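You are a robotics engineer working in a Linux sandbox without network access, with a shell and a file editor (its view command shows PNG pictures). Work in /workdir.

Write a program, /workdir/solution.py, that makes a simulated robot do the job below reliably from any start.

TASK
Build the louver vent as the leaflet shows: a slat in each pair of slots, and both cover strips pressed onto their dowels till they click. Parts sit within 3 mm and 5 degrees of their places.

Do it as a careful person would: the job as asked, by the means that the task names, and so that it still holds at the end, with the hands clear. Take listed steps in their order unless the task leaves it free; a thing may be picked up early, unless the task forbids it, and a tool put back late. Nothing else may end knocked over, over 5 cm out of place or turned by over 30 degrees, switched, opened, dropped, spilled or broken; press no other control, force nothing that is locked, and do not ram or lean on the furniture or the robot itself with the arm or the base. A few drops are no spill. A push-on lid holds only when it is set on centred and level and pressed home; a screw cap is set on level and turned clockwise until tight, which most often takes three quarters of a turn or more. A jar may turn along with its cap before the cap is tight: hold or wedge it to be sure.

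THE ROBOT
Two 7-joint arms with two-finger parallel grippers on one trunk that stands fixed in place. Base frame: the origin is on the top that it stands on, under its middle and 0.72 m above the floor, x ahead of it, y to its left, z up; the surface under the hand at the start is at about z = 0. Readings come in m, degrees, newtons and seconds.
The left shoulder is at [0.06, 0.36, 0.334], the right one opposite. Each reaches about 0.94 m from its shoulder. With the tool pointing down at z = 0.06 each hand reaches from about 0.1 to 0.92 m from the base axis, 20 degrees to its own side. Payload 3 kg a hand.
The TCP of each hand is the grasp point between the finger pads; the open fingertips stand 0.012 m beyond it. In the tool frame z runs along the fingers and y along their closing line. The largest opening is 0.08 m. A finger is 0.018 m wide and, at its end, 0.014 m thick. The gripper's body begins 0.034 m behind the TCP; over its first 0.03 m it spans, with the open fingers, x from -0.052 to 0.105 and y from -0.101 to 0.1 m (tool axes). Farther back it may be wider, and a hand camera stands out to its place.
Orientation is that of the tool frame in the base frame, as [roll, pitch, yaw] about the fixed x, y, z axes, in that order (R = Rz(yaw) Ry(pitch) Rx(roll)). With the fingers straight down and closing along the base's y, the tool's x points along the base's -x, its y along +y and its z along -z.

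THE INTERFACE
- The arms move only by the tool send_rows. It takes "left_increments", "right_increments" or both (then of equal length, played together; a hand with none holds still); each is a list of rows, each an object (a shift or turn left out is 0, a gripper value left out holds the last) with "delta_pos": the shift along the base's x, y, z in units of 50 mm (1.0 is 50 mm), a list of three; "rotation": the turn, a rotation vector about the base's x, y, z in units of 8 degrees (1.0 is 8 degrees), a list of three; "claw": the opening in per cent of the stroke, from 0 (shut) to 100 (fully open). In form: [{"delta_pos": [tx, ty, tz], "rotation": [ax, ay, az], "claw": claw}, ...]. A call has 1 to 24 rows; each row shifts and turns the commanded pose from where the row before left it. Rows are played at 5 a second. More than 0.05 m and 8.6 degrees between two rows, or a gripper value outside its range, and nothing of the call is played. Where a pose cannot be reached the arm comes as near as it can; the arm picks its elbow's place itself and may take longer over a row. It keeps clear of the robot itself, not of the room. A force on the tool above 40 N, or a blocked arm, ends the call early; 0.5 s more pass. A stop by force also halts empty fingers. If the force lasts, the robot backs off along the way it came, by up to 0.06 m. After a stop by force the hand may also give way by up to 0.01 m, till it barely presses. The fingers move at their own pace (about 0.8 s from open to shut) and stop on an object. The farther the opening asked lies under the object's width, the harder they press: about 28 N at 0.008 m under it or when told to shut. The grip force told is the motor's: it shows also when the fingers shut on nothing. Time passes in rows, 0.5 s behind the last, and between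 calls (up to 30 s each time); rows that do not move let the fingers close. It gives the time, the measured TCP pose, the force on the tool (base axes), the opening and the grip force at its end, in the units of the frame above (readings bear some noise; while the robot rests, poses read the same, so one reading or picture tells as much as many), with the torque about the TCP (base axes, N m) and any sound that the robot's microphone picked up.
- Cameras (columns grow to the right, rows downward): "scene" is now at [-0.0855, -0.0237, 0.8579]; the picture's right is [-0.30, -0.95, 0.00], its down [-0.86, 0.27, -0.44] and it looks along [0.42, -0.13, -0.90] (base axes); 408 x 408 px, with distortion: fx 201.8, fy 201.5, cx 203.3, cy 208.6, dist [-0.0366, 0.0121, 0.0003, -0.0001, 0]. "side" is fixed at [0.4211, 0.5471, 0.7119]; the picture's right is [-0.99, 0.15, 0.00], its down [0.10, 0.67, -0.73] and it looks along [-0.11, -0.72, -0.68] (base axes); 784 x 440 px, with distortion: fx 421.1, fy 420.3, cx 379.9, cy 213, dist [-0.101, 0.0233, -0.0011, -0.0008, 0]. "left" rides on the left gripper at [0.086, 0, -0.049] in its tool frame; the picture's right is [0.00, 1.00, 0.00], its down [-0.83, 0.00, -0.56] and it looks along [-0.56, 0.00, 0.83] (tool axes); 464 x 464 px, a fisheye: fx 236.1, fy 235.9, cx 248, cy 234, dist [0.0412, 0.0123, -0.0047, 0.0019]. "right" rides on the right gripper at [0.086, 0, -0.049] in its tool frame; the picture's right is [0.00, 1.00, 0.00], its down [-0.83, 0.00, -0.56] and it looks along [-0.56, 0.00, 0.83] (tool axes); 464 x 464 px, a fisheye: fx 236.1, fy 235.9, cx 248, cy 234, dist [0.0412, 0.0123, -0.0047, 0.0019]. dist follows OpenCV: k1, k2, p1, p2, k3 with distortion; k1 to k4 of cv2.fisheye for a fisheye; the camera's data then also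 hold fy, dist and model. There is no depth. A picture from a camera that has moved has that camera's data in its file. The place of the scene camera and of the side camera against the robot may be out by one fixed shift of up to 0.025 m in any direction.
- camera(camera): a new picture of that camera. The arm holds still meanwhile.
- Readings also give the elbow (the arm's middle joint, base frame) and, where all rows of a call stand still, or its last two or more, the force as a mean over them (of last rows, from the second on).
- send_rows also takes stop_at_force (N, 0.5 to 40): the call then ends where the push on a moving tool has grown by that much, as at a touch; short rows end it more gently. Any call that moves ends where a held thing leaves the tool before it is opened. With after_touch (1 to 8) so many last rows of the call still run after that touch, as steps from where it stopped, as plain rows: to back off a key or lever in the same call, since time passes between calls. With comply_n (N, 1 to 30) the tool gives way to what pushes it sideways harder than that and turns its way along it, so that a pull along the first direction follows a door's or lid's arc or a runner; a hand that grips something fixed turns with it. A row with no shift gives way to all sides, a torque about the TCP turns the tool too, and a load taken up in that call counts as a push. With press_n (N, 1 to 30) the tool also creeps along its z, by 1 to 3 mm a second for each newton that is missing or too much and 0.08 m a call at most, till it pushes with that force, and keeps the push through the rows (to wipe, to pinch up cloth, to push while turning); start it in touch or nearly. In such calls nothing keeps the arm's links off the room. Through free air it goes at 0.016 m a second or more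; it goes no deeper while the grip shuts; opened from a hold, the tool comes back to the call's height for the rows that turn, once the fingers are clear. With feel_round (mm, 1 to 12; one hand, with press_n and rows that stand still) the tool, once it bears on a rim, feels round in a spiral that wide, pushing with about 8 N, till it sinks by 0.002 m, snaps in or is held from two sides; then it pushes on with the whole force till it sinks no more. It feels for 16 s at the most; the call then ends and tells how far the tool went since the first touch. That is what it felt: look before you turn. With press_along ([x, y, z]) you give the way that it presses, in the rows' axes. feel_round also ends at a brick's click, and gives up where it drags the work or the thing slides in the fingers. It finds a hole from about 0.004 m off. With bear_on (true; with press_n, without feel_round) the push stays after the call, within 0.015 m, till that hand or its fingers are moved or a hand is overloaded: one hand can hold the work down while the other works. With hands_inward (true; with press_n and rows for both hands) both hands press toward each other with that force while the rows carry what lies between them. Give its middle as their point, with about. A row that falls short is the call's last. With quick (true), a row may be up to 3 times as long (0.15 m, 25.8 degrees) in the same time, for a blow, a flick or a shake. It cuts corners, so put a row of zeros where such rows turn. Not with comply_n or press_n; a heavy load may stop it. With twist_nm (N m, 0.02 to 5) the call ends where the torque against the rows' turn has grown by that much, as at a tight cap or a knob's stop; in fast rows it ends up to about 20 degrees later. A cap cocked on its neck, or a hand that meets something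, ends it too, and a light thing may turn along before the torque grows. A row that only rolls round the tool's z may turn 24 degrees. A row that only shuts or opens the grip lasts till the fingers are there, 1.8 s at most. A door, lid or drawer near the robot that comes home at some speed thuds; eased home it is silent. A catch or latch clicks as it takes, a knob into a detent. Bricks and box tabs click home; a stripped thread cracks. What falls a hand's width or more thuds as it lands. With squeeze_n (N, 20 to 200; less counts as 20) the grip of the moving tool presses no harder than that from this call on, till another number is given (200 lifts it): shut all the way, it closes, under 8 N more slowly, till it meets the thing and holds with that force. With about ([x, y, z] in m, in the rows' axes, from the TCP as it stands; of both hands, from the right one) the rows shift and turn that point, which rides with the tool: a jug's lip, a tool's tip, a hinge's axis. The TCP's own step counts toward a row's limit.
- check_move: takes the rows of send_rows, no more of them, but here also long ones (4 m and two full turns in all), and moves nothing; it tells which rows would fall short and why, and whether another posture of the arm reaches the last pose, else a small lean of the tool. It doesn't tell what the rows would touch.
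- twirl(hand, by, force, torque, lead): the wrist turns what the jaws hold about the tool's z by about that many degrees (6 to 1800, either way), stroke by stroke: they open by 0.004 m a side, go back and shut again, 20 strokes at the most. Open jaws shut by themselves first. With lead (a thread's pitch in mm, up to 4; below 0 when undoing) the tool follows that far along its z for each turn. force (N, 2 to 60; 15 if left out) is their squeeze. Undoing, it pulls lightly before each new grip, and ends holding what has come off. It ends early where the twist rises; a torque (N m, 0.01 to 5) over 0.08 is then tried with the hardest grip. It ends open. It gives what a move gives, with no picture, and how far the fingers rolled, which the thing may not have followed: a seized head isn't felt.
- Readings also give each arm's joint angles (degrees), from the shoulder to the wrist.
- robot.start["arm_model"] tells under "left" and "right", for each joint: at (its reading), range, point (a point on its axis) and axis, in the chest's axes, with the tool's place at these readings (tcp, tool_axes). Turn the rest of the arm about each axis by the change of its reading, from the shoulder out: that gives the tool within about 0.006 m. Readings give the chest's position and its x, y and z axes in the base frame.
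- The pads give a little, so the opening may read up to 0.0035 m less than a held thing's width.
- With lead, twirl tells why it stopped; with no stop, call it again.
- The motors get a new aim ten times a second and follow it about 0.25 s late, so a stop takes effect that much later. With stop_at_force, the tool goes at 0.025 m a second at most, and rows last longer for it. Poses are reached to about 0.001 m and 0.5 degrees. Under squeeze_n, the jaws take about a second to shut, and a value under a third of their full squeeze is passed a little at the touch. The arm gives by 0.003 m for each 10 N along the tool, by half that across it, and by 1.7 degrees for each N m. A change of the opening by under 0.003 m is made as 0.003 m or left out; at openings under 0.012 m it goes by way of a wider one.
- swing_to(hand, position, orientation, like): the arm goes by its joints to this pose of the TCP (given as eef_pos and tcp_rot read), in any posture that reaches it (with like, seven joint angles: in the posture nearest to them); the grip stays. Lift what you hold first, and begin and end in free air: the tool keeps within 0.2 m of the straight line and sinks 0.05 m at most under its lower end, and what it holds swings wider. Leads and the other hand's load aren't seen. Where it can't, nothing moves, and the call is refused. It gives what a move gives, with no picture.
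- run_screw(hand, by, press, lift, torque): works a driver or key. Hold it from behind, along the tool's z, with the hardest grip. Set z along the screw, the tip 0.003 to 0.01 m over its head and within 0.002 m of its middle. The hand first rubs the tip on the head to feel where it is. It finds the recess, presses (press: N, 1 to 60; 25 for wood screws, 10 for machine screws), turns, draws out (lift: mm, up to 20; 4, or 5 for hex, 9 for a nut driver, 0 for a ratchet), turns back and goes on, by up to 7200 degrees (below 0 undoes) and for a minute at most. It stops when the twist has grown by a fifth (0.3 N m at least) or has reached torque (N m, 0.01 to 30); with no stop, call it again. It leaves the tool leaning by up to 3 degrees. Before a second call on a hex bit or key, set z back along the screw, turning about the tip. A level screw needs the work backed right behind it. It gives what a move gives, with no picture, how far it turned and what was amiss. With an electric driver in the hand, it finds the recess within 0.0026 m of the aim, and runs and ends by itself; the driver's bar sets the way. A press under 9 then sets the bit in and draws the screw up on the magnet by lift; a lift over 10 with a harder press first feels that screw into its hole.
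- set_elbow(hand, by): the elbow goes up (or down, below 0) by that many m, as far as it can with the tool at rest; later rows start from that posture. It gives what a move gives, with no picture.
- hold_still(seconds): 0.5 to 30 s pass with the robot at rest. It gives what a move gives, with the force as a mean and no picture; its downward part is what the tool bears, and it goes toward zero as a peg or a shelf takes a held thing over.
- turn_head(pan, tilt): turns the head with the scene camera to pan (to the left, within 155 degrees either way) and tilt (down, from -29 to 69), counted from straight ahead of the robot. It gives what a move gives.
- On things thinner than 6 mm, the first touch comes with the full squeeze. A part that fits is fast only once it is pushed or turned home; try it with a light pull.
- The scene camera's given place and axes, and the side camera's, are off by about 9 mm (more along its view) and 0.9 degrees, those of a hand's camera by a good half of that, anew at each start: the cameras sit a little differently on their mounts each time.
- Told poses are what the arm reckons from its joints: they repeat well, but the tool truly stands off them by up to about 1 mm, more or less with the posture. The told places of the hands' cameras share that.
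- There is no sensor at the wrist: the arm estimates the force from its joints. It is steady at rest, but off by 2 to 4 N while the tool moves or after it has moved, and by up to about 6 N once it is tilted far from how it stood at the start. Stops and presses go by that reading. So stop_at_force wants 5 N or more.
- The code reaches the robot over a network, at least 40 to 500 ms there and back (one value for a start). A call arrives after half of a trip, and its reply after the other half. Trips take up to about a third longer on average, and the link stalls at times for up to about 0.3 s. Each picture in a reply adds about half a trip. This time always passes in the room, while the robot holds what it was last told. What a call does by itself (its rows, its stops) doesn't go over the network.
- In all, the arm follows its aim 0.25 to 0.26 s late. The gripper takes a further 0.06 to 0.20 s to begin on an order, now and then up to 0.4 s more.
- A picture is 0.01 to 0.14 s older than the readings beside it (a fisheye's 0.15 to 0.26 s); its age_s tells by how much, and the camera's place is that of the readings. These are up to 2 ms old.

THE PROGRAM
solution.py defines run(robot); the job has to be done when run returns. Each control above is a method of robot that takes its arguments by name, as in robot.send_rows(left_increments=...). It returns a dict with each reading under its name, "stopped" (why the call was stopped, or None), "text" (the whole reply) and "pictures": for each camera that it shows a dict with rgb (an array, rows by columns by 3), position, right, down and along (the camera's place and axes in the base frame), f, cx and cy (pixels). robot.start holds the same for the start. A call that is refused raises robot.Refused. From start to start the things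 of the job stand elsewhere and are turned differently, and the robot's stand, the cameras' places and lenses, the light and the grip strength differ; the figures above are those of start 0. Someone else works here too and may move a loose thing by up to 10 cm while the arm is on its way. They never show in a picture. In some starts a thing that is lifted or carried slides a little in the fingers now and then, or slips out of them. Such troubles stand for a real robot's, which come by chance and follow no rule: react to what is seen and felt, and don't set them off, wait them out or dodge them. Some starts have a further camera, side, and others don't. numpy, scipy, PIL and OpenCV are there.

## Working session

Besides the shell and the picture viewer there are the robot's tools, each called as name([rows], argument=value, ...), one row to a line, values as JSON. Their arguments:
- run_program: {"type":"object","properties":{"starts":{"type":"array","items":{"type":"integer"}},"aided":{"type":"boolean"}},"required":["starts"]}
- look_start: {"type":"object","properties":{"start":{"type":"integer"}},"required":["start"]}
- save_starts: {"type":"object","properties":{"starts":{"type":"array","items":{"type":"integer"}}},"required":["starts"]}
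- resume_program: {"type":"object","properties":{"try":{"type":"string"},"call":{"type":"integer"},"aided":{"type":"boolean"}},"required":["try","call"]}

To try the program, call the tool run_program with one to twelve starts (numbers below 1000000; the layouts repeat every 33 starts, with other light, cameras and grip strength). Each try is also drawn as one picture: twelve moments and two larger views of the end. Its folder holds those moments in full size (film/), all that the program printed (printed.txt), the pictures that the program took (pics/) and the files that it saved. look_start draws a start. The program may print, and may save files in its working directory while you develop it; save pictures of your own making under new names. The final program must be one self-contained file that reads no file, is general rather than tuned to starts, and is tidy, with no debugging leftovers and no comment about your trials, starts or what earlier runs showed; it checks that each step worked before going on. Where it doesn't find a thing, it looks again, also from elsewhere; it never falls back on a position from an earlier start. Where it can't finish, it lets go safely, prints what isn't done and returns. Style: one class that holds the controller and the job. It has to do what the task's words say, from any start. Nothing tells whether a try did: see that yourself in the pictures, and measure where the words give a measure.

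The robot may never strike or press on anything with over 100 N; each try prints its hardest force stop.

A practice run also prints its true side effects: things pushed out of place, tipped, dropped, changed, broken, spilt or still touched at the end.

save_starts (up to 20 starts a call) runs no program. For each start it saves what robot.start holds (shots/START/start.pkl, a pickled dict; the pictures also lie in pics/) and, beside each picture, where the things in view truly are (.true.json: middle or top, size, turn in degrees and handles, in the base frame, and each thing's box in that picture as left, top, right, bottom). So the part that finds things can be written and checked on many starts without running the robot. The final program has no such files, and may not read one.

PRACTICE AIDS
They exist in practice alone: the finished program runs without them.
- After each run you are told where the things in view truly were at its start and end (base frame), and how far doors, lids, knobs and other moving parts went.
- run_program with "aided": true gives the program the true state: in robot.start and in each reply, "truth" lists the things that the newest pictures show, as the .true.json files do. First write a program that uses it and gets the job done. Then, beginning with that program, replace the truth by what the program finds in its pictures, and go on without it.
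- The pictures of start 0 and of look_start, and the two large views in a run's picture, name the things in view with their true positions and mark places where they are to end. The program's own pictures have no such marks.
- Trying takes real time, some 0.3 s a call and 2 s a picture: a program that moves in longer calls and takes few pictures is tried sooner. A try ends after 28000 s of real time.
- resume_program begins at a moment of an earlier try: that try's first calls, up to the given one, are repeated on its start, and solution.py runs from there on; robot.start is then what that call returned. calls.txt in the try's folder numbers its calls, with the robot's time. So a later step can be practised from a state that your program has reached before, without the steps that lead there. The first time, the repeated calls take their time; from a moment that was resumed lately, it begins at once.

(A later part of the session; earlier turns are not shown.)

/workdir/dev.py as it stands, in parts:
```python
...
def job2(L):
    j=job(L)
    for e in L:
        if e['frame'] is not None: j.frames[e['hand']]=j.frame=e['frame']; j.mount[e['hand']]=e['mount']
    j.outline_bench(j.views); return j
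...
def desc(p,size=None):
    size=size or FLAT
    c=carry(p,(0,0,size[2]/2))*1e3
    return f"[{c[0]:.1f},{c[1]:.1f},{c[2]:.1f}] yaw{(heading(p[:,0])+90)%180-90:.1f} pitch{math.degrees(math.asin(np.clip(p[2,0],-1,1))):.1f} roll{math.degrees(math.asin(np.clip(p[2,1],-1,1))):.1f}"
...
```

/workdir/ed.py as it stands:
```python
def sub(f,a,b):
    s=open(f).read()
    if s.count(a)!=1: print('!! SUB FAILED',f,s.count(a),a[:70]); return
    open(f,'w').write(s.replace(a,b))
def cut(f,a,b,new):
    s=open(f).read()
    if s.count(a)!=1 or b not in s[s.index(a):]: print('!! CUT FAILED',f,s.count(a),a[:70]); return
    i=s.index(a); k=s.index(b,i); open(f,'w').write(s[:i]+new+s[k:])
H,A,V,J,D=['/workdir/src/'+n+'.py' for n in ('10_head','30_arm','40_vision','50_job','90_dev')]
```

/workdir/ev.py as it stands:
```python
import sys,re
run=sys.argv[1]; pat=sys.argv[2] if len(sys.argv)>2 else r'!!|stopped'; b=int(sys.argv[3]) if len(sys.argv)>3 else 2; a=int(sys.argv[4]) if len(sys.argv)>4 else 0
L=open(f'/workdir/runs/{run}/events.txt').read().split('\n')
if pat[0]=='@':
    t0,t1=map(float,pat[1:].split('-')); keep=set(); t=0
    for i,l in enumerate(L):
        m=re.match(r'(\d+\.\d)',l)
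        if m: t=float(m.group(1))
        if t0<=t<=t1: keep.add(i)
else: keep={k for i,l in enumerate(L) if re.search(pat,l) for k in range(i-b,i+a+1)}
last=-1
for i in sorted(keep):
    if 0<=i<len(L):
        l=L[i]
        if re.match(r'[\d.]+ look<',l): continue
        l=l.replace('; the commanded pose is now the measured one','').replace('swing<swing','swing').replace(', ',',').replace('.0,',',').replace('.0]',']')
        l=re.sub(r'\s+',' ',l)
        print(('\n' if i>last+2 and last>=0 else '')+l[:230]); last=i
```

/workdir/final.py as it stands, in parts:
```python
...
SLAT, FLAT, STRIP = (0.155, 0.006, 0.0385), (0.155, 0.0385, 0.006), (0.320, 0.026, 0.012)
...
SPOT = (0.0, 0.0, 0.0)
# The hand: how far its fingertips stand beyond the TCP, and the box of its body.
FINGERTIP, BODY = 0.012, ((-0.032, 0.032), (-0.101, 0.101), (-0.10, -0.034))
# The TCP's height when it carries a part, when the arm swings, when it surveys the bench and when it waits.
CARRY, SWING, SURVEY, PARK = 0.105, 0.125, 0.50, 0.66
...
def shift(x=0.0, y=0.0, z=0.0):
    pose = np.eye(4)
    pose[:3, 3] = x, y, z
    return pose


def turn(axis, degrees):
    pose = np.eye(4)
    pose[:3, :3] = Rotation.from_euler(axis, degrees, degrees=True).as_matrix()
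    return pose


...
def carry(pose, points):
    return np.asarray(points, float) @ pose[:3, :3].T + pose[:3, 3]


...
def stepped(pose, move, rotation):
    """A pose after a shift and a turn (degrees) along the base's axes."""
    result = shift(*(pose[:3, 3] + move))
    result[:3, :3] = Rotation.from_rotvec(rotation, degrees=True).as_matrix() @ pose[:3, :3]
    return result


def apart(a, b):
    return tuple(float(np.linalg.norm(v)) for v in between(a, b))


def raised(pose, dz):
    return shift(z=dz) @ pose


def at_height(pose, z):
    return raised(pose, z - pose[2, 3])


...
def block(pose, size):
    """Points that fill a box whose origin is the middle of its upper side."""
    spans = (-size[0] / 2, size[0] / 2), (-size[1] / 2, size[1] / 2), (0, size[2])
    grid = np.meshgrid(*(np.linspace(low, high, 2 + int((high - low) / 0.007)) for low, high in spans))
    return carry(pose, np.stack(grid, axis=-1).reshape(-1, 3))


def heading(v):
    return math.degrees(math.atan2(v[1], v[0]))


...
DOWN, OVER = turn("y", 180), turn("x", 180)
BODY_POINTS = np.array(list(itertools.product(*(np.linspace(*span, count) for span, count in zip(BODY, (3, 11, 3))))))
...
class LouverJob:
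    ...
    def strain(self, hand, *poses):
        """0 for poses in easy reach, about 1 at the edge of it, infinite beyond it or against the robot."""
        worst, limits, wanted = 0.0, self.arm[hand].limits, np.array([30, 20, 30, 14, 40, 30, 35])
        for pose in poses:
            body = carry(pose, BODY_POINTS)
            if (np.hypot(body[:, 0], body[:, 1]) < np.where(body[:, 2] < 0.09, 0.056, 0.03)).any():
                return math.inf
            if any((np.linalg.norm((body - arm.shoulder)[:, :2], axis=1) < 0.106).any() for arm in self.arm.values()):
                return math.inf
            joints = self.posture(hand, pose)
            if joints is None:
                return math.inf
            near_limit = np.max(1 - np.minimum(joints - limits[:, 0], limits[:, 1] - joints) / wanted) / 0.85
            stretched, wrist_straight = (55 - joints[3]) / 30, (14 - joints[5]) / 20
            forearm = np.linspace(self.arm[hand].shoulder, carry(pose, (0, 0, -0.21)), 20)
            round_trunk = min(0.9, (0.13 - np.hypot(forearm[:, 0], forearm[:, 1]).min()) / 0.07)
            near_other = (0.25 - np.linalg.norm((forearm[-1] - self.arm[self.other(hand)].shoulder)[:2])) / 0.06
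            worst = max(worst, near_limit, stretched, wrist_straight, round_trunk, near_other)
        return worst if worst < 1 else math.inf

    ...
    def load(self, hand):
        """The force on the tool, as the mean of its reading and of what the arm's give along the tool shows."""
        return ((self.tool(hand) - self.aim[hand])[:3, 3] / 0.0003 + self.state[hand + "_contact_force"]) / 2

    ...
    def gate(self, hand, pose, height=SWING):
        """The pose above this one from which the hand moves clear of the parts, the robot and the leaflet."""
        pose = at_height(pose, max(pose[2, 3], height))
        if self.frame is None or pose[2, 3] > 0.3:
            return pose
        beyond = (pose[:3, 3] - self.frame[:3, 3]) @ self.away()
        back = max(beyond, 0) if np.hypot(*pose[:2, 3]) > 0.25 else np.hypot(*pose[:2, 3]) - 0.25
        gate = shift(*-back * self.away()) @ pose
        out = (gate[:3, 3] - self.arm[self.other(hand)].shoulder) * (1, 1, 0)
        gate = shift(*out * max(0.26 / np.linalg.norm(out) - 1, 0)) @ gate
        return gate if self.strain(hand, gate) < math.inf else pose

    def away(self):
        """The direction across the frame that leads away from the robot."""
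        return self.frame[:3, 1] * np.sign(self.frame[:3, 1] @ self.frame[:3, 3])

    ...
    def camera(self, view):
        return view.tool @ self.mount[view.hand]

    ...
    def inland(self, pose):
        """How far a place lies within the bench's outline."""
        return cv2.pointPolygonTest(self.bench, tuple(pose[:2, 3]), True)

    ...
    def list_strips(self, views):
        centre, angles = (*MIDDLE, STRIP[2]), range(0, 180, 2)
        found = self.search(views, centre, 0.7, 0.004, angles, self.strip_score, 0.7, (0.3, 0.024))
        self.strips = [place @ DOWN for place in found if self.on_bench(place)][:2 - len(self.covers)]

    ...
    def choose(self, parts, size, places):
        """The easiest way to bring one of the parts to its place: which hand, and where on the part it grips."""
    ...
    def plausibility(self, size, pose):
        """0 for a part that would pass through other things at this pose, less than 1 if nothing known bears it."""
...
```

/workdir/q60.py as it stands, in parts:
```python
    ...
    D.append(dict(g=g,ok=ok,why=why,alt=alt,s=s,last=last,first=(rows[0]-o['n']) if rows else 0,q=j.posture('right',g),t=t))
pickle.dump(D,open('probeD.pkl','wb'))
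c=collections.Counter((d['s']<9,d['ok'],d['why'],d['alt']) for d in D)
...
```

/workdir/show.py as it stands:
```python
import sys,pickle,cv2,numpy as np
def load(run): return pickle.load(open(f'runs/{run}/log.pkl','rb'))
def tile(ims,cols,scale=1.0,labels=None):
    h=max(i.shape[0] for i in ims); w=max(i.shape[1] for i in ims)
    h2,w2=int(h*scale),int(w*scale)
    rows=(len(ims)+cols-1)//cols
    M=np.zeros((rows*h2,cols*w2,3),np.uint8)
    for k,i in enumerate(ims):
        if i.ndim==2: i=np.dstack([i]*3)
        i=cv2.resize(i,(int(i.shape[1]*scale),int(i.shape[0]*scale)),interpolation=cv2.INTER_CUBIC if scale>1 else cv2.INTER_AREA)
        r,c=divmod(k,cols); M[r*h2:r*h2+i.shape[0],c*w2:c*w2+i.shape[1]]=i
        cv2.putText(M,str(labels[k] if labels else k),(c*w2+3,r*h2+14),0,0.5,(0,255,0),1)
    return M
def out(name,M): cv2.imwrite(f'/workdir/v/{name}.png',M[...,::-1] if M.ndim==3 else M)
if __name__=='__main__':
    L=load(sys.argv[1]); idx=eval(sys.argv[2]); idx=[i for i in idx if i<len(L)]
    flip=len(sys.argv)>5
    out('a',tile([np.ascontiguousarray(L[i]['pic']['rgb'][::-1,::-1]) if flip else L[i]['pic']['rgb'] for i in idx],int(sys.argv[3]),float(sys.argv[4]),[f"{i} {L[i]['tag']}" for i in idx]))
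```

```bash
cd /workdir && cat > q61.py <<'E'
from dev import *
import pickle
D=pickle.load(open('probeD.pkl','rb'))
def f(d):
    g=d['g']; return f"{np.round(g[:2,3]*1e3).astype(int)} yaw{heading(g[:,0]):5.0f} pitch{math.degrees(math.asin(g[2,0])):4.0f} s={d['s']:.2f} first={d['first']} {d['why'][19:]} {d['alt']} q={None if d['q'] is None else np.round(d['q']).astype(int)}"
print('said ok, but not'); 
for d in sorted([d for d in D if d['s']<9 and not d['ok']],key=lambda d:d['g'][1,3]): print(f(d))
im=np.full((4*420,3*700,3),255,np.uint8)
for d in D:
    g=d['g']; yaw=heading(g[:,0]); k=int(((yaw+195)%360)//30); ox,oy=(k%3)*700,(k//3)*420
    u,v=int(ox+350-g[1,3]*1100),int(oy+400-g[0,3]*1700)
    c=(0,170,0) if d['ok'] else (255,0,0) if 'robot' in d['why'] else (255,140,0) if 'other' in d['why'] else (0,0,255)
    cv2.circle(im,(u,v),8,c,-1 if d['s']<9 else 2)
    cv2.putText(im,f"yaw {-180+30*k}",(ox+10,oy+30),0,0.8,(0,0,0),2); cv2.circle(im,(ox+350,oy+400),10,(0,0,0),-1)
cv2.imwrite('/tmp/p.png',cv2.resize(im[...,::-1],None,fx=0.7,fy=0.7,interpolation=cv2.INTER_AREA))
E
python3 q61.py
```

```text
said ok, but not
[ 73 -67] yaw  -37 pitch  10 s=0.93 first=0 the robot none q=[ 79  17   0 162 -58  11  -6]
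[ 96 -50] yaw  -19 pitch  10 s=0.83 first=0 the robot none q=[ 75  18   0 159 -69  11 -17]
[128 -39] yaw  157 pitch   0 s=0.86 first=0 the robot none q=[ 78  19   0 165   0  -3 101]
[ 94 -24] yaw -175 pitch   0 s=0.81 first=-1 the robot none q=[ 84  19   0 163   0  -2  79]
[92 -9] yaw  176 pitch  20 s=0.08 first=0 the robot none q=[ 86  20   0 152  69  21  22]
[121  -7] yaw -166 pitch   0 s=0.69 first=-1 the robot none q=[ 80  20   0 160   0   0  66]
[100  -1] yaw -168 pitch   0 s=0.67 first=-4 the robot none q=[ 84  20   0 159   0   1  72]
[93  7] yaw  169 pitch   0 s=0.63 first=-4 the robot none q=[ 85  21   0 158   0   1  96]
[99 12] yaw -151 pitch   0 s=0.60 first=-1 the robot none q=[ 84  21   0 157   0   2  55]
[78 12] yaw -166 pitch  20 s=0.00 first=-3 the robot none q=[ 86  21   0 149  51  25  23]
[122  18] yaw -159 pitch   0 s=0.55 first=-1 the robot none q=[ 81  21   0 156   0   3  59]
[82 28] yaw -157 pitch  20 s=0.00 first=-1 the robot none q=[ 85  23   0 146  41  27  23]
[97 39] yaw -160 pitch   0 s=0.53 first=-4 the robot none q=[ 85  22   0 153   0   5  65]
[85 43] yaw -153 pitch   0 s=0.68 first=-4 the robot none q=[ 86  23   0 152   0   5  59]
[91 50] yaw -137 pitch  20 s=0.09 first=0 the robot none q=[ 83  25   0 140  24  33  18]
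[93 55] yaw -138 pitch  10 s=0.32 first=-1 the robot none q=[ 86  24   0 145  21  20  24]
[125  61] yaw -161 pitch   0 s=0.32 first=0 the robot none q=[ 81  24   0 148   0   8  62]
[83 63] yaw -166 pitch   0 s=0.72 first=-1 the robot none q=[ 87  24   0 149   0   7  73]
[104  75] yaw -150 pitch   0 s=0.48 first=-1 the robot none q=[ 84  25   0 146   0   9  54]
[107  77] yaw -132 pitch -10 s=0.70 first=-1 the robot none q=[ 75  27   0 142 -68   5  95]
[85 80] yaw -127 pitch   0 s=0.70 first=-2 the robot none q=[ 87  25   0 146   0   9  34]
[79 81] yaw -140 pitch   0 s=0.78 first=-4 the robot none q=[ 88  25   0 145   0   9  48]
[39 88] yaw -116 pitch  20 s=0.89 first=0 the robot none q=[ 91  29   0 132  14  38  14]
[122  98] yaw  -80 pitch  20 s=0.87 first=-4 the other alt q=[ 84  31   0 128  -8  41  -9]
[32 98] yaw -128 pitch   0 s=0.90 first=-4 the robot none q=[ 94  27   0 142   0  11  42]
[ 33 101] yaw   73 pitch  10 s=0.90 first=0 the robot none q=[  85   29    0  141  -60    2 -109]
[ 30 124] yaw  -79 pitch  10 s=0.90 first=-4 the robot alt q=[ 94  30   0 131  -3  29  -5]
[124 127] yaw  -34 pitch  20 s=0.96 first=-5 the other alt q=[ 85  31   0 128 -31  35 -33]
[194 149] yaw  -28 pitch  20 s=0.99 first=-4 the other alt q=[ 78  34   0 123 -36  34 -42]
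[ 80 161] yaw   89 pitch   0 s=0.83 first=-3 the robot none q=[  88   32    0  130    0   18 -182]
[ 56 168] yaw   53 pitch   0 s=0.96 first=-4 the other alt q=[  90   32    0  129    0   19 -143]
[145 228] yaw  140 pitch  20 s=0.40 first=-2 the robot none q=[ 82  39   0 117  52  22  74]
[176 288] yaw  140 pitch  20 s=0.70 first=-4 the other none q=[ 79  46   0 103  41  27  83]
```

View /tmp/p.png

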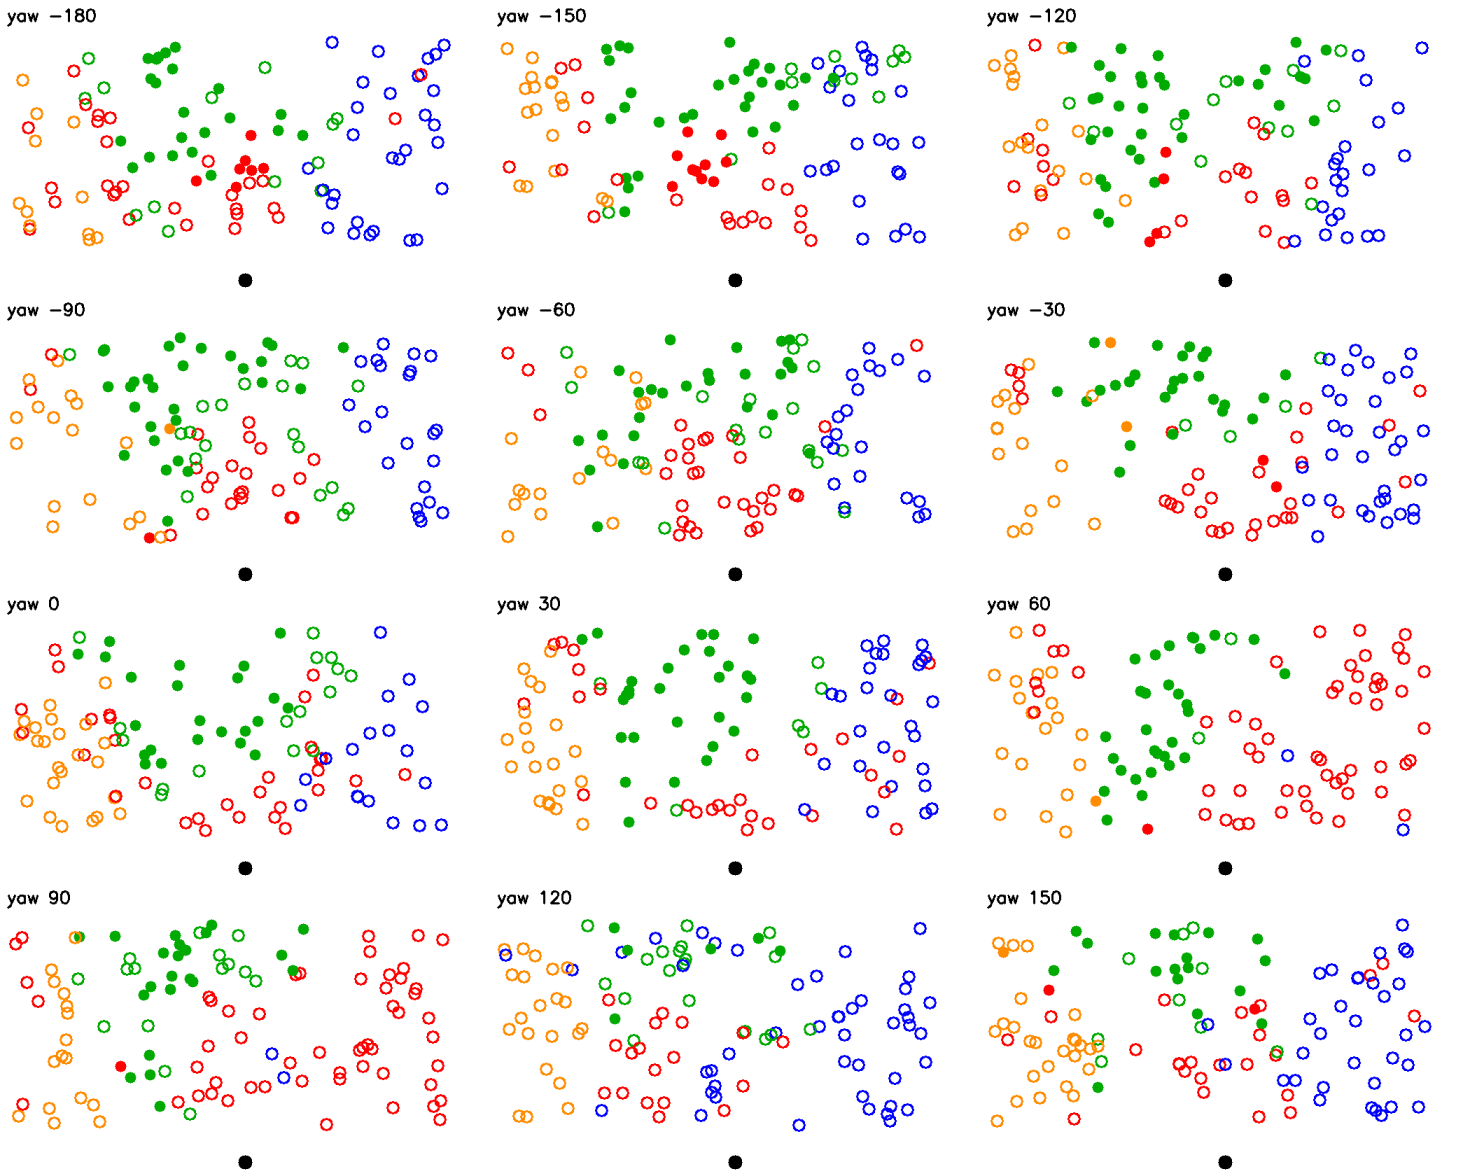

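```bash
cd /workdir && cat > q62.py <<'E'
from dev import *
import pickle
D=pickle.load(open('probeD.pkl','rb'))
sh=np.array([[0.06,0.36],[0.06,-0.36]])
def feats(g,pts):
    b=np.concatenate([carry(p,pts) for p in (g,at_height(g,0.125))]); r=np.hypot(b[:,0],b[:,1])
    return (r-np.where(b[:,2]<0.09,0.056,0.03)).min(), min(np.linalg.norm(b[:,:2]-s,axis=1).min() for s in sh)-0.106
S=[d for d in D if d['s']<9]
for X in (0.086,0.095,0.105,0.115):
  for Z in ((-0.049,),(-0.034,-0.08),(-0.034,-0.1)):
    for Y in (0.0,0.02,0.03):
        pts=np.array(list(itertools.product((X,),(-Y,0,Y),Z)))
        F=np.array([feats(d['g'],pts) for d in S]); ok=np.array([d['ok'] for d in S]); rej=(F<0).any(axis=1)
        print(X,Z,Y,'left bad',(~ok&~rej).sum(),'lost good',(ok&rej).sum())
pts=np.array(list(itertools.product((0.105,),(-0.02,0,0.02),(-0.034,-0.08))))
for d in S:
    F=feats(d['g'],pts)
    if (min(F)<0)==d['ok']: print(d['ok'],np.round(d['g'][:2,3]*1e3),round(heading(d['g'][:,0])),round(math.degrees(math.asin(d['g'][2,0]))),np.round(np.array(F)*1e3),np.round(np.array(feats(d['g'],BODY_POINTS))*1e3),d['why'][19:],d['first'],round(d['s'],2))
for nm,g in (('147',shift(.112,.163,.012)@turn('z',106)@OVER),): print(nm,feats(g,pts))
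E
python3 q62.py
```

```text
0.086 (-0.049,) 0.0 left bad 9 lost good 1
0.086 (-0.049,) 0.02 left bad 8 lost good 5
0.086 (-0.049,) 0.03 left bad 8 lost good 10
0.086 (-0.034, -0.08) 0.0 left bad 9 lost good 2
0.086 (-0.034, -0.08) 0.02 left bad 8 lost good 8
0.086 (-0.034, -0.08) 0.03 left bad 8 lost good 12
0.086 (-0.034, -0.1) 0.0 left bad 9 lost good 2
0.086 (-0.034, -0.1) 0.02 left bad 8 lost good 8
0.086 (-0.034, -0.1) 0.03 left bad 8 lost good 12
0.095 (-0.049,) 0.0 left bad 10 lost good 1
0.095 (-0.049,) 0.02 left bad 7 lost good 8
0.095 (-0.049,) 0.03 left bad 6 lost good 11
0.095 (-0.034, -0.08) 0.0 left bad 9 lost good 2
0.095 (-0.034, -0.08) 0.02 left bad 7 lost good 13
0.095 (-0.034, -0.08) 0.03 left bad 6 lost good 16
0.095 (-0.034, -0.1) 0.0 left bad 9 lost good 2
0.095 (-0.034, -0.1) 0.02 left bad 7 lost good 13
0.095 (-0.034, -0.1) 0.03 left bad 6 lost good 16
0.105 (-0.049,) 0.0 left bad 9 lost good 4
0.105 (-0.049,) 0.02 left bad 6 lost good 12
0.105 (-0.049,) 0.03 left bad 6 lost good 15
0.105 (-0.034, -0.08) 0.0 left bad 8 lost good 6
0.105 (-0.034, -0.08) 0.02 left bad 6 lost good 18
0.105 (-0.034, -0.08) 0.03 left bad 6 lost good 22
0.105 (-0.034, -0.1) 0.0 left bad 8 lost good 6
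0.105 (-0.034, -0.1) 0.02 left bad 6 lost good 17
0.105 (-0.034, -0.1) 0.03 left bad 6 lost good 21
0.115 (-0.049,) 0.0 left bad 7 lost good 8
0.115 (-0.049,) 0.02 left bad 6 lost good 15
0.115 (-0.049,) 0.03 left bad 6 lost good 22
0.115 (-0.034, -0.08) 0.0 left bad 7 lost good 11
0.115 (-0.034, -0.08) 0.02 left bad 6 lost good 20
0.115 (-0.034, -0.08) 0.03 left bad 6 lost good 28
0.115 (-0.034, -0.1) 0.0 left bad 7 lost good 10
0.115 (-0.034, -0.1) 0.02 left bad 6 lost good 20
0.115 (-0.034, -0.1) 0.03 left bad 6 lost good 28
True [88. 44.] 171 20 [-17. 181.] [  6. 108.]  0 0.0
True [108.  68.] -170 20 [-14. 180.] [44. 88.]  0 0.0
True [139. -47.] 176 0 [-15. 195.] [ 54. 112.]  0 0.89
True [126. -43.] -171 0 [-13. 178.] [ 30. 112.]  0 0.89
True [124.  52.] 180 0 [-19. 185.] [ 36. 103.]  0 0.37
True [136.  19.] 166 10 [-13. 192.] [ 46. 142.]  0 0.11
True [139.  55.] -139 0 [ -9. 225.] [ 54. 105.]  0 0.34
True [136.  66.] -163 10 [ -4. 196.] [68. 97.]  0 0.0
True [ 48. 152.] -125 0 [ -2. 191.] [64. 40.]  0 0.9
True [82. 92.] -125 20 [-21. 212.] [48. 54.]  0 0.53
True [120.  56.] -129 20 [ -6. 230.] [44. 86.]  0 0.0
True [ 56. 164.] -118 -10 [ -2. 187.] [72. 44.]  0 0.9
True [101. 111.] -133 10 [ -3. 196.] [69. 38.]  0 0.33
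True [95. 87.] -104 0 [ -6. 235.] [ 20. 118.]  0 0.6
True [ 44. 101.] -88 0 [-28. 250.] [ 11. 121.]  0 0.9
False [122.  98.] -80 20 [ 62. 234.] [12. 99.] the other -4 0.87
False [ 96. -50.] -19 10 [148. 180.] [  8. 102.] the robot 0 0.83
False [194. 149.] -28 20 [220. 201.] [75. 50.] the other -4 0.99
False [124. 127.] -34 20 [139. 183.] [19. 26.] the other -5 0.96
False [ 73. -67.] -37 10 [140. 127.] [ 0. 93.] the robot 0 0.93
False [ 33. 101.] 73 10 [147.  55.] [  7. 125.] the robot 0 0.9
True [116. -48.] 138 20 [-18. 229.] [44. 91.]  0 0.94
True [144. -20.] 157 10 [-10. 217.] [ 58. 139.]  0 0.42
True [161. 222.] 161 20 [187. -12.] [116.  16.]  0 0.27
147 (np.float64(0.21018675640501416), np.float64(-0.0072040298721141455))
```

```bash
cd /workdir && python3 ev.py 050_start147 '<drag' 1 1 | cut -c1-330; grep -l "<drag" runs/0[3-5]*/events.txt | wc -l; grep -h "HIT" runs/04[4-9]*/events.txt runs/050*/events.txt | sort | uniq -c
```

```text
!! drag
654.8 grip<drag<fetch_or_drag r [154.2,-58,159.5] [180,-20.1,179.9] F=[0,-0.1,-0.1] o=0.0 q=[61,-16,6,164,30,44,43] 
656.4 move<withdraw<travel r [240.4,-57.6,160] [180,-20.3,179.9] F=[-1.1,0.4,1] o=0.0 q=[53,-8,0,156,22,47,36] 
658.1 swing<travel<drag r [235.8,53,124.8] [179.9,-15.2,-165.6] F=[-1.5,-0.1,0.5] o=0.0 q=[65,10,-1,140,18,42,35] 
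660.5 move<travel<drag r [94.5,53.2,44.2] [179.9,-15.2,-165.7] F=[-1.5,0.9,0.2] o=0.0 q=[72,18,11,147,28,23,42] 
662.5 move<drag<fetch_or_drag r [94.2,53.2,31.1] [179.9,-15.1,-165.7] F=[-1.7,0.6,0.7] o=0.0 q=[74,20,10,146,30,22,40] ["right hand out of reach,approached as far as the arm can: row 6 (row 6: the arm would meet the robot's body; 
665.6 bear<drag<fetch_or_drag r [137.6,63.2,14.9] [179.9,-15.2,-165.7] F=[-1,0.2,1.1] o=0.0 q=[71,25,7,142,28,23,36] 
666.5 move<lift_off<drag r [137.3,63,45] [179.9,-15.1,-165.7] F=[-1.2,-0.5,0.3] o=0.0 q=[72,19,6,144,26,26,39] 
668.7 move<withdraw<look_round r [236.8,63.5,124.7] [179.9,-15.3,-165.7] F=[-2.1,0.7,-0.6] o=0.0 q=[64,11,0,138,18,42,36] 

!! drag
775.9 grip<drag<fetch_or_drag r [153.4,-57.4,159.6] [179.8,-20,-179.9] F=[-0.9,-0.1,1] o=0.0 q=[60,-16,7,164,30,44,42] 
777.4 move<withdraw<travel r [239.9,-57.4,159.9] [179.8,-20.2,-179.9] F=[-1.6,0.5,0.5] o=0.0 q=[52,-8,1,156,23,47,36] 
782.2 swing<travel<drag r [236,53.8,124.9] [180,0,14.5] F=[-1.9,-0.6,-0.3] o=0.0 q=[63,6,4,147,-1,26,-127] 
785.6 move<travel<drag r [93.4,52.8,46.9] [179.9,0,14.5] F=[-1.6,-1.1,1.4] o=0.0 q=[45,21,32,149,-41,17,-79] 
788.5 move<drag<fetch_or_drag r [94.1,53.4,24.1] [179.9,0,14.4] F=[-0.4,0.2,1.4] o=0.0 q=[50,25,26,147,-47,15,-74] ["stopped in row 10 (right hand): the force on the tool changed by as much as was asked; the commanded pose now lie
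790.3 bear<drag<fetch_or_drag r [108,56.9,24.1] [180,0.1,14.4] F=[-1,0.2,1.1] o=0.0006 q=[48,26,26,146,-47,15,-77] ['stopped in row 6 (right hand): the force on the tool passed its limit at 40 N (the readings are from after the st
!! HIT bear<drag<fetch_or_drag
791.3 move<lift_off<drag r [107.7,57.1,54.4] [180,0.1,14.4] F=[-0.3,0.7,-0.2] o=0.0 q=[42,20,34,149,-39,18,-83] 
793.7 move<withdraw<look_round r [236.2,57.3,124.6] [180,0.2,14.5] F=[-1.7,0.2,-0.1] o=0.0 q=[17,11,48,146,-17,28,-116] 

!! drag
828.0 grip<drag<fetch_or_drag r [197.5,-46.2,159.8] [179.9,-20,-179.8] F=[-1.2,0,1.2] o=0.0 q=[59,-11,1,159,25,45,40] 
829.4 move<withdraw<travel r [245.1,-45.7,159.7] [179.9,-20.1,-179.8] F=[-1.2,-0.2,1] o=0.0 q=[56,-6,-2,154,22,47,36] 
834.0 swing<travel<drag r [272.5,9.5,124.8] [179.8,0.1,-1.8] F=[-0.1,-1.3,-0.1] o=0.0 q=[56,3,4,151,-1,25,-118] 
835.4 move<travel<drag r [272,9,83.5] [179.7,0.1,-1.8] F=[-0.3,0.8,-0.1] o=0.0 q=[56,11,4,151,-2,19,-116] 
838.2 move<drag<fetch_or_drag r [272,9.4,53.5] [179.8,0,-1.8] F=[-0.2,-0.1,0.5] o=0.0 q=[56,16,3,150,-4,14,-115] 
841.4 bear<drag<fetch_or_drag r [227.8,10.3,31.5] [179.8,0,-1.8] F=[-1.1,0,0.5] o=0.0 q=[62,19,2,152,-6,9,-108] 
842.4 move<lift_off<drag r [227.9,10.3,61.5] [179.9,-0.1,-1.8] F=[-1.1,-0.1,0] o=0.0 q=[60,13,4,154,-5,13,-109] 
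843.9 move<withdraw<look_round r [250.1,10.1,125.4] [179.9,0,-1.8] F=[-0.6,0.4,0.5] o=0.0 q=[56,2,6,153,0,25,-115] 

!! drag
918.9 grip<drag<fetch_or_drag r [155.5,-55.5,159.5] [179.9,-20,-180] F=[-1.1,0.9,1] o=0.0 q=[60,-16,6,164,30,44,43] 
920.5 move<withdraw<travel r [240.9,-55.6,159.8] [179.9,-20.2,-180] F=[-0.8,0,0.8] o=0.0 q=[53,-8,1,156,22,47,36] 
925.1 swing<travel<drag r [262.5,39.3,125.5] [179.9,-0.2,0.9] F=[-0.6,0,1] o=0.0 q=[55,6,8,148,-2,26,-116] 
926.5 move<travel<drag r [263.4,39.5,69.8] [179.8,-0.1,0.9] F=[-0.2,0.2,1.4] o=0.0 q=[61,15,2,147,-2,18,-116] 
929.5 move<drag<fetch_or_drag r [263,39.5,40] [179.8,-0.2,0.8] F=[-1,-0.3,1.2] o=0.0 q=[61,21,1,146,-3,14,-116] 
932.7 bear<drag<fetch_or_drag r [218.3,37.7,28.4] [179.8,-0.2,0.8] F=[-0.2,-0.6,1] o=0.0 q=[66,21,1,149,-4,10,-109] 
933.7 move<lift_off<drag r [218.8,37.9,58.9] [179.9,-0.2,0.8] F=[-0.3,0.8,0.4] o=0.0 q=[65,16,3,150,-4,15,-110] 
935.2 move<withdraw<look_round r [247,37.7,124.8] [179.8,0,0.8] F=[-0.6,-1.2,0.3] o=0.0 q=[61,5,4,149,-1,26,-115] 
17
      3 !! HIT bear<drag<fetch_or_drag
      2 !! HIT bear<press_strip<build_strips
      2 !! HIT grip<take<fetch
      1 !! HIT move<lay_down<recover_slat
      1 !! HIT move<present<insert_slat
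      4 !! HIT move<slat_is_home<build_slats
```

```bash
cd /workdir && for r in $(grep -l "HIT bear<drag" runs/04*/events.txt); do echo $r; python3 ev.py $(basename $(dirname $r)) 'HIT bear<drag' 3 1 | cut -c1-200; done; echo; grep -h "bear<drag" runs/0[3-5]*/events.txt | grep -v HIT | cut -c1-150 | head -40; grep -h -A0 "bear<drag" runs/050_start147/events.txt | sed -n 2p
```

```text
runs/046_start103/events.txt
1718.0 move<travel<drag l [212.3,-82,37.6] [-179.9,0,87.7] F=[0.6,1.8,-0.9] o=0.0 q=[71,23,0,142,0,15,-22] 
1720.1 move<drag<fetch_or_drag l [213.1,-82.3,23.5] [-179.9,0,87.7] F=[-0.1,0.5,0.7] o=0.0 q=[71,25,0,141,0,14,-22] ["stopped in row 7 (left hand): the force on the tool changed by as much as was aske
1722.5 bear<drag<fetch_or_drag l [188.2,-94.2,18.3] [179.9,-0.1,87.7] F=[0.5,-0.6,-1.4] o=0.0 q=[74,27,0,140,0,13,-18] ['stopped in row 9 (left hand): the force on the tool passed its limit at 40 N (t
!! HIT bear<drag<fetch_or_drag
1723.3 move<lift_off<drag l [188.2,-94.2,47.8] [179.9,0,87.7] F=[-1.3,0.4,-1.5] o=0.0 q=[74,22,0,142,0,17,-18] 

1763.4 move<travel<drag l [203.9,-88.6,38] [-179.9,-0.1,86.9] F=[0.5,0.2,-0.5] o=0.0 q=[69,23,2,141,-3,16,-18] 
1765.7 move<drag<fetch_or_drag l [203.5,-87.7,18.1] [-179.9,-0.1,86.9] F=[-0.8,0.9,-0.5] o=0.0 q=[69,26,2,140,-4,13,-18] ["stopped in row 9 (left hand): the force on the tool changed by as much as was
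1767.2 bear<drag<fetch_or_drag l [193.9,-93.6,18.3] [-180,-0.1,86.9] F=[0.1,0,-1] o=0.0 q=[71,27,2,140,-4,14,-17] ['stopped in row 5 (left hand): the force on the tool passed its limit at 40 N (the re
!! HIT bear<drag<fetch_or_drag
1768.0 move<lift_off<drag l [193.7,-93.7,48.2] [-180,0,86.9] F=[0,-0.2,0.9] o=0.0 q=[70,22,3,141,-4,17,-17] 

501.3 bear<drag<fetch_stray r [567.2, -268.7, 35.8] [-179.6, 0.1, -108.1] F=[2.3, -2.0, 7.4] o=0.0 q=[9, 28, 1, 133, -2, 19, -60] 
633.2 bear<drag<fetch_stray r [400.9, 209.5, 24.9] [179.8, -0.1, -0.2] F=[1.2, 1.1, 0.3] o=0.0 q=[56, 46, 3, 98, -4, 36, -118] 
324.1 bear<drag<fetch_or_drag r [426.4, 235.0, 18.3] [179.9, -0.1, -0.7] F=[3.0, -2.6, 7.0] o=0.0 q=[56, 52, 3, 88, -4, 40, -119] 
659.0 bear<drag<fetch_or_drag r [470.5, 27.4, 60.4] [179.9, 0.0, -92.2] F=[0.6, -0.9, 0.5] o=0.0 q=[42, 29, 2, 123, -2, 28, -43] 
346.8 bear<drag<fetch_or_drag l [444.9, 105.7, 50.0] [180.0, 0.0, -0.9] F=[0.6, 0.0, 0.6] o=0.0 q=[31, 20, 2, 144, -2, 16, -146] 
394.5 bear<drag<fetch_or_drag r [441.5, 112.4, 32.7] [179.9, 0.0, 3.1] F=[1.2, -1.2, -1.0] o=0.0 q=[49, 38, 2, 113, -3, 30, -130] 
439.6 bear<drag<fetch_or_drag r [436.3, 118.5, 29.9] [179.8, -0.1, 8.4] F=[0.9, 0.1, -0.9] o=0.0 q=[52, 38, 0, 112, -1, 30, -136] 
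487.9 bear<drag<fetch_or_drag l [436.1, 117.9, 47.3] [180.0, -0.2, 9.0] F=[1.0, 0.3, -0.3] o=0.0 q=[32, 19, 1, 146, -2, 14, -137] 
530.0 bear<drag<fetch_or_drag l [459.7, 116.7, 41.6] [-180.0, 0.0, -171.2] F=[1.0, -0.4, 0.8] o=0.0 q=[31, 22, 0, 142, 0, 16, 40] 
573.8 bear<drag<fetch_or_drag r [458.8, 117.3, 27.2] [-179.8, -0.2, -171.4] F=[0.0, 0.7, -1.1] o=0.0 q=[49, 40, 1, 109, -1, 31, 42] 
614.1 bear<drag<fetch_or_drag r [458.7, 116.5, 23.8] [179.9, -0.2, -81.1] F=[-0.1, -0.2, -2.1] o=0.0 q=[48, 41, 2, 109, -3, 31, -47] 
1297.0 bear<drag<fetch_or_drag l [446.7, 105.0, 44.2] [179.9, -0.1, 176.8] F=[1.4, 0.7, 0.3] o=0.0 q=[34, 21, 0, 143, 0, 16, 30] 
1339.9 bear<drag<fetch_or_drag r [455.2, 115.2, 24.9] [-179.9, 0.2, 168.1] F=[0.2, -0.7, -2.2] o=0.0 q=[50, 40, 0, 110, -1, 30, 63] 
1383.7 bear<drag<fetch_or_drag r [456.3, 114.5, 25.9] [179.8, -0.1, -11.8] F=[-0.1, -0.5, -2.1] o=0.0 q=[50, 40, 1, 110, -1, 30, -117] 
1430.8 bear<drag<fetch_or_drag l [455.1, 114.2, 38.5] [-179.9, 0.0, 168.8] F=[0.1, -1.6, -1.0] o=0.0 q=[32, 22, 0, 142, 0, 15, 20] 
1473.2 bear<drag<fetch_or_drag l [452.3, 105.9, 44.4] [180.0, 0.1, 19.6] F=[1.2, -0.1, -1.0] o=0.0 q=[32, 22, 1, 142, -1, 16, -127] 
739.0 bear<drag<fetch_or_drag r [281.7, 101.4, 12.2] [-180.0, 0.0, 179.6] F=[3.5, -2.0, 2.5] o=0.0 q=[63, 31, 1, 132, -2, 17, 66] 
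854.8 bear<drag<fetch_or_drag r [438.8, 157.7, 29.8] [-180.0, -0.1, 163.1] F=[-0.3, 2.0, -0.1] o=0.0 q=[54, 42, 0, 104, 0, 33, 71] 
1194.1 bear<drag<fetch_or_drag r [478.2, 178.7, 31.2] [179.9, 0.0, 9.7] F=[-1.3, -0.3, 0.5] o=0.0 q=[50, 48, 2, 93, -3, 39, -136] 
549.7 bear<drag<fetch_or_drag r [469.9, 279.0, 18.3] [179.8, -0.1, -0.2] F=[-1.3, -4.0, 8.4] o=0.0 q=[55, 64, 3, 65, -4, 52, -121] 
591.8 bear<drag<fetch_or_drag l [418.4, 283.1, 20.0] [-179.8, -14.8, 179.7] F=[2.0, 0.9, 7.3] o=0.0 q=[11, 19, 1, 150, 7, 25, 5] 
211.8 bear<drag<fetch_or_drag l [434.2, -202.5, 43.9] [179.9, -0.1, 10.3] F=[0.6, -0.9, 1.6] o=0.0 q=[56, 45, 1, 96, -1, 39, -113] 
809.8 bear<drag<fetch_or_drag r [395.7, -77.1, 41.6] [-180.0, -0.2, -93.2] F=[-0.5, -0.3, 1.4] o=0.0 q=[38, 20, 2, 147, -3, 13, -44] 
235.7 bear<drag<fetch_or_drag r [435.5, -1.4, 30.7] [179.8, -0.1, 9.6] F=[-0.2, -1.5, 1.2] o=0.0 q=[40, 29, 3, 132, -5, 20, -142] 
427.3 bear<drag<fetch_or_drag r [435.8, -1.4, 31.8] [180.0, 0.1, -170.1] F=[-0.5, -2.0, -1.4] o=0.0 q=[43, 29, 1, 132, -2, 20, 35] 
663.4 bear<drag<fetch_or_drag l [446.9, 29.7, 35.4] [179.7, 0.1, 15.6] F=[-0.7, -3.6, 4.4] o=0.0 q=[38, 27, 2, 134, -2, 19, -123] 
911.2 bear<drag<fetch_or_drag l [448.0, -14.1, 27.6] [-179.8, 0.1, 21.3] F=[0.6, -0.3, -0.8] o=0.0 q=[41, 31, 2, 127, -4, 22, -112] 
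1069.2 bear<drag<fetch_or_drag r [446.6, -13.4, 26.6] [-179.9, 0.1, 21.3] F=[-1.3, -2.4, -2.4] o=0.0 q=[38, 29, 3, 131, -4, 19, -156] 
1177.5 bear<drag<fetch_or_drag r [254.1, 88.3, 18.3] [-179.7, 0.0, -91.3] F=[1.5, -2.2, 5.5] o=0.0 q=[65, 28, 1, 137, -3, 15, -20] 
279.6 bear<drag<fetch_or_drag r [456.2, -51.5, 34.0] [-179.8, -0.2, 169.6] F=[0.4, -0.4, -0.7] o=0.0 q=[37, 27, 1, 135, -1, 19, 49] 
916.5 bear<drag<fetch_or_drag r [258.8, 12.8, 18.4] [-179.9, -0.2, -0.3] F=[3.0, 0.2, 5.3] o=0.0 q=[60, 23, 1, 149, -4, 8, -114] 
956.8 bear<drag<fetch_or_drag r [250.8, 50.5, 24.1] [-180.0, -0.1, 1.9] F=[4.6, -1.7, 4.9] o=0.0 q=[62, 24, 2, 144, -4, 12, -114] 
999.2 bear<drag<fetch_or_drag l [208.1, 49.9, 25.9] [179.8, -14.9, 92.0] F=[3.7, 0.5, 4.0] o=0.0 q=[64, 16, 0, 155, -16, 24, -8] 
1331.6 bear<drag<fetch_or_drag l [196.1, 10.5, 25.8] [180.0, -15.0, 81.7] F=[-0.2, 1.6, 6.7] o=0.0 q=[57, 19, 10, 149, -25, 28, -8] 
1529.0 bear<drag<fetch_or_drag l [189.1, -33.3, 25.9] [179.9, -15.1, 82.6] F=[1.2, 4.4, 7.6] o=0.0 q=[58, 23, 13, 142, -23, 32, -6] 
1722.5 bear<drag<fetch_or_drag l [188.2, -94.2, 18.3] [179.9, -0.1, 87.7] F=[0.5, -0.6, -1.4] o=0.0 q=[74, 27, 0, 140, 0, 13, -18] ['stopped in row 9 
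1767.2 bear<drag<fetch_or_drag l [193.9, -93.6, 18.3] [-180.0, -0.1, 86.9] F=[0.1, 0.0, -1.0] o=0.0 q=[71, 27, 2, 140, -4, 14, -17] ['stopped in row 5
825.6 bear<drag<fetch_or_drag r [479.2, 80.9, 45.3] [179.9, 0.3, 0.3] F=[-0.3, -0.7, 0.3] o=0.0 q=[43, 36, 3, 113, -3, 31, -132] 
245.5 bear<drag<fetch_or_drag r [384.4, -51.8, 43.6] [179.8, 0.0, 10.2] F=[1.8, 1.5, 1.2] o=0.0 q=[41, 20, 2, 146, -3, 14, -144] 
522.5 bear<drag<fetch_or_drag r [168.3, 127.9, 12.3] [179.8, 0.1, -74.1] F=[-6.8, -0.4, 5.1] o=0.0 q=[75, 30, 2, 134, -2, 16, -27] 
--
```

```bash
cd /workdir && python3 - <<'E'
from ed import *
sub(H,"""# The hand: how far its fingertips stand beyond the TCP, and the box of its body.
FINGERTIP, BODY = 0.012, ((-0.032, 0.032), (-0.101, 0.101), (-0.10, -0.034))
""","""# The hand: how far its fingertips stand beyond the TCP, the box of its body, and the outer end of its camera.
FINGERTIP, BODY, CAMERA_END = 0.012, ((-0.032, 0.032), (-0.101, 0.101), (-0.10, -0.034)), (0.105, 0, -0.049)
""")
sub(A,"body = carry(pose, BODY_POINTS)\n            if (np.hypot","body = carry(pose, [*BODY_POINTS, CAMERA_END])\n            if (np.hypot")
sub(A,"""        return gate if self.strain(hand, gate) < math.inf else pose
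""","""        gates = (stepped(gate, 0, (0, 0, yaw)) for yaw in (0, 20, -20))
        return next((gate for gate in gates if self.strain(hand, gate) < math.inf), pose)
""")
E
cat > q63.py <<'E'
# plan availability for strips shifted by up to 10 cm
from dev import *
import re,multiprocessing as mp
runs={}
for r in sorted(glob.glob('runs/04[3-9]_*')+glob.glob('runs/050_*')):
    if os.path.exists(r+'/log.pkl'): runs[int(r.split('start')[1])%33]=os.path.basename(r)
def one(k):
    L=load(runs[k])
    if L[0].get('parent'): return k,[]
    j=job2(L); j.list_strips(j.views); S=list(j.strips); j.empty=[]; j.grooves=L[-1]['world']['grooves']; j.slats=[]
    rnd=np.random.default_rng(k); res=[]
    far=round(j.away()@j.frame[:3,1])
    for n in range(int(sys.argv[1])):
        i=n%2; a=rnd.uniform(0,6.28); d=rnd.uniform(0.03,0.1)*(n>1)
        s=shift(d*math.cos(a),d*math.sin(a))@S[i]@turn('z',rnd.uniform(-10,10)*(n>1))
        j.strips=[]; pts=block(s,STRIP)
        if np.hypot(pts[:,0],pts[:,1]).min()<0.06 or j.plausibility(STRIP,s)==0 or j.inland(s)<0.03 or any(np.linalg.norm(pts[:,:2]-a.shoulder[:2],axis=1).min()<0.1 for a in j.arm.values()): continue
        j.strips=[s]; rail=far*(1 if rnd.random()<.5 else -1)
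        p=j.choose(j.strips,STRIP,functools.partial(j.strip_places,rail))
        g=None
        if p:
            hov=raised(p.grasp,0.06); g=j.gate(p.hand,hov); direct=apart(g,at_height(hov,SWING))[0]<1e-6 and np.hypot(*hov[:2,3])<0.24
        res.append((n,s,p and (p.cost,p.hand,p.grasp,direct)))
    return k,res
if __name__=='__main__':
    print(len(runs))
    R=mp.Pool(4).map(one,sorted(runs)); import pickle; pickle.dump((runs,R),open('mc.pkl','wb'))
    tot=sum(len(r) for k,r in R); print('total',tot)
    for k,r in R:
        for n,s,p in r:
            if p is None or p[3] or p[0]>4: print(k,n,desc(s,STRIP)[:32],p and (round(p[0],1),p[1],np.round(p[2][:2,3]*1e3),round(heading(p[2][:,0])),p[3]))
E
nproc; time python3 q63.py 24
```

```text
2
31
total 567
0 7 [296.4,-93.1,6.0] yaw85.0 pitch- None
1 7 [300.8,156.0,6.0] yaw-86.3 pitch None
3 17 [299.7,163.5,6.0] yaw-87.0 pitch None
4 7 [303.4,9.3,6.0] yaw-86.5 pitch-0 None
12 8 [246.2,-77.6,6.0] yaw84.4 pitch- None
15 10 [240.7,90.5,6.0] yaw-84.0 pitch- (np.float64(4.6), 'right', array([233., 160.]), 96, np.False_)
15 12 [247.2,26.5,6.0] yaw87.5 pitch-0 None
16 21 [302.8,-147.8,6.0] yaw87.4 pitch None
19 5 [305.9,15.3,6.0] yaw-87.8 pitch- None
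22 8 [248.6,-47.0,6.0] yaw-87.8 pitch None
24 16 [307.5,-100.1,6.0] yaw-89.8 pitc None
24 18 [306.0,35.7,6.0] yaw-89.0 pitch- None
26 16 [292.6,28.9,6.0] yaw87.1 pitch-0 None
28 2 [37.0,-211.3,6.0] yaw-10.6 pitch (np.float64(2.3), 'left', array([ -47., -196.]), 169, np.True_)
28 6 [91.5,-215.8,6.0] yaw-18.7 pitch None
28 10 [25.3,-209.5,6.0] yaw-17.4 pitch (np.float64(2.4), 'left', array([ -41., -189.]), 163, np.True_)
28 14 [67.3,-235.7,6.0] yaw-23.9 pitch (np.float64(3.3), 'left', array([ -24., -195.]), 156, np.True_)
29 15 [299.1,138.8,6.0] yaw-88.1 pitch None
real	0m35.488s
user	1m8.644s
sys	0m1.050s
```

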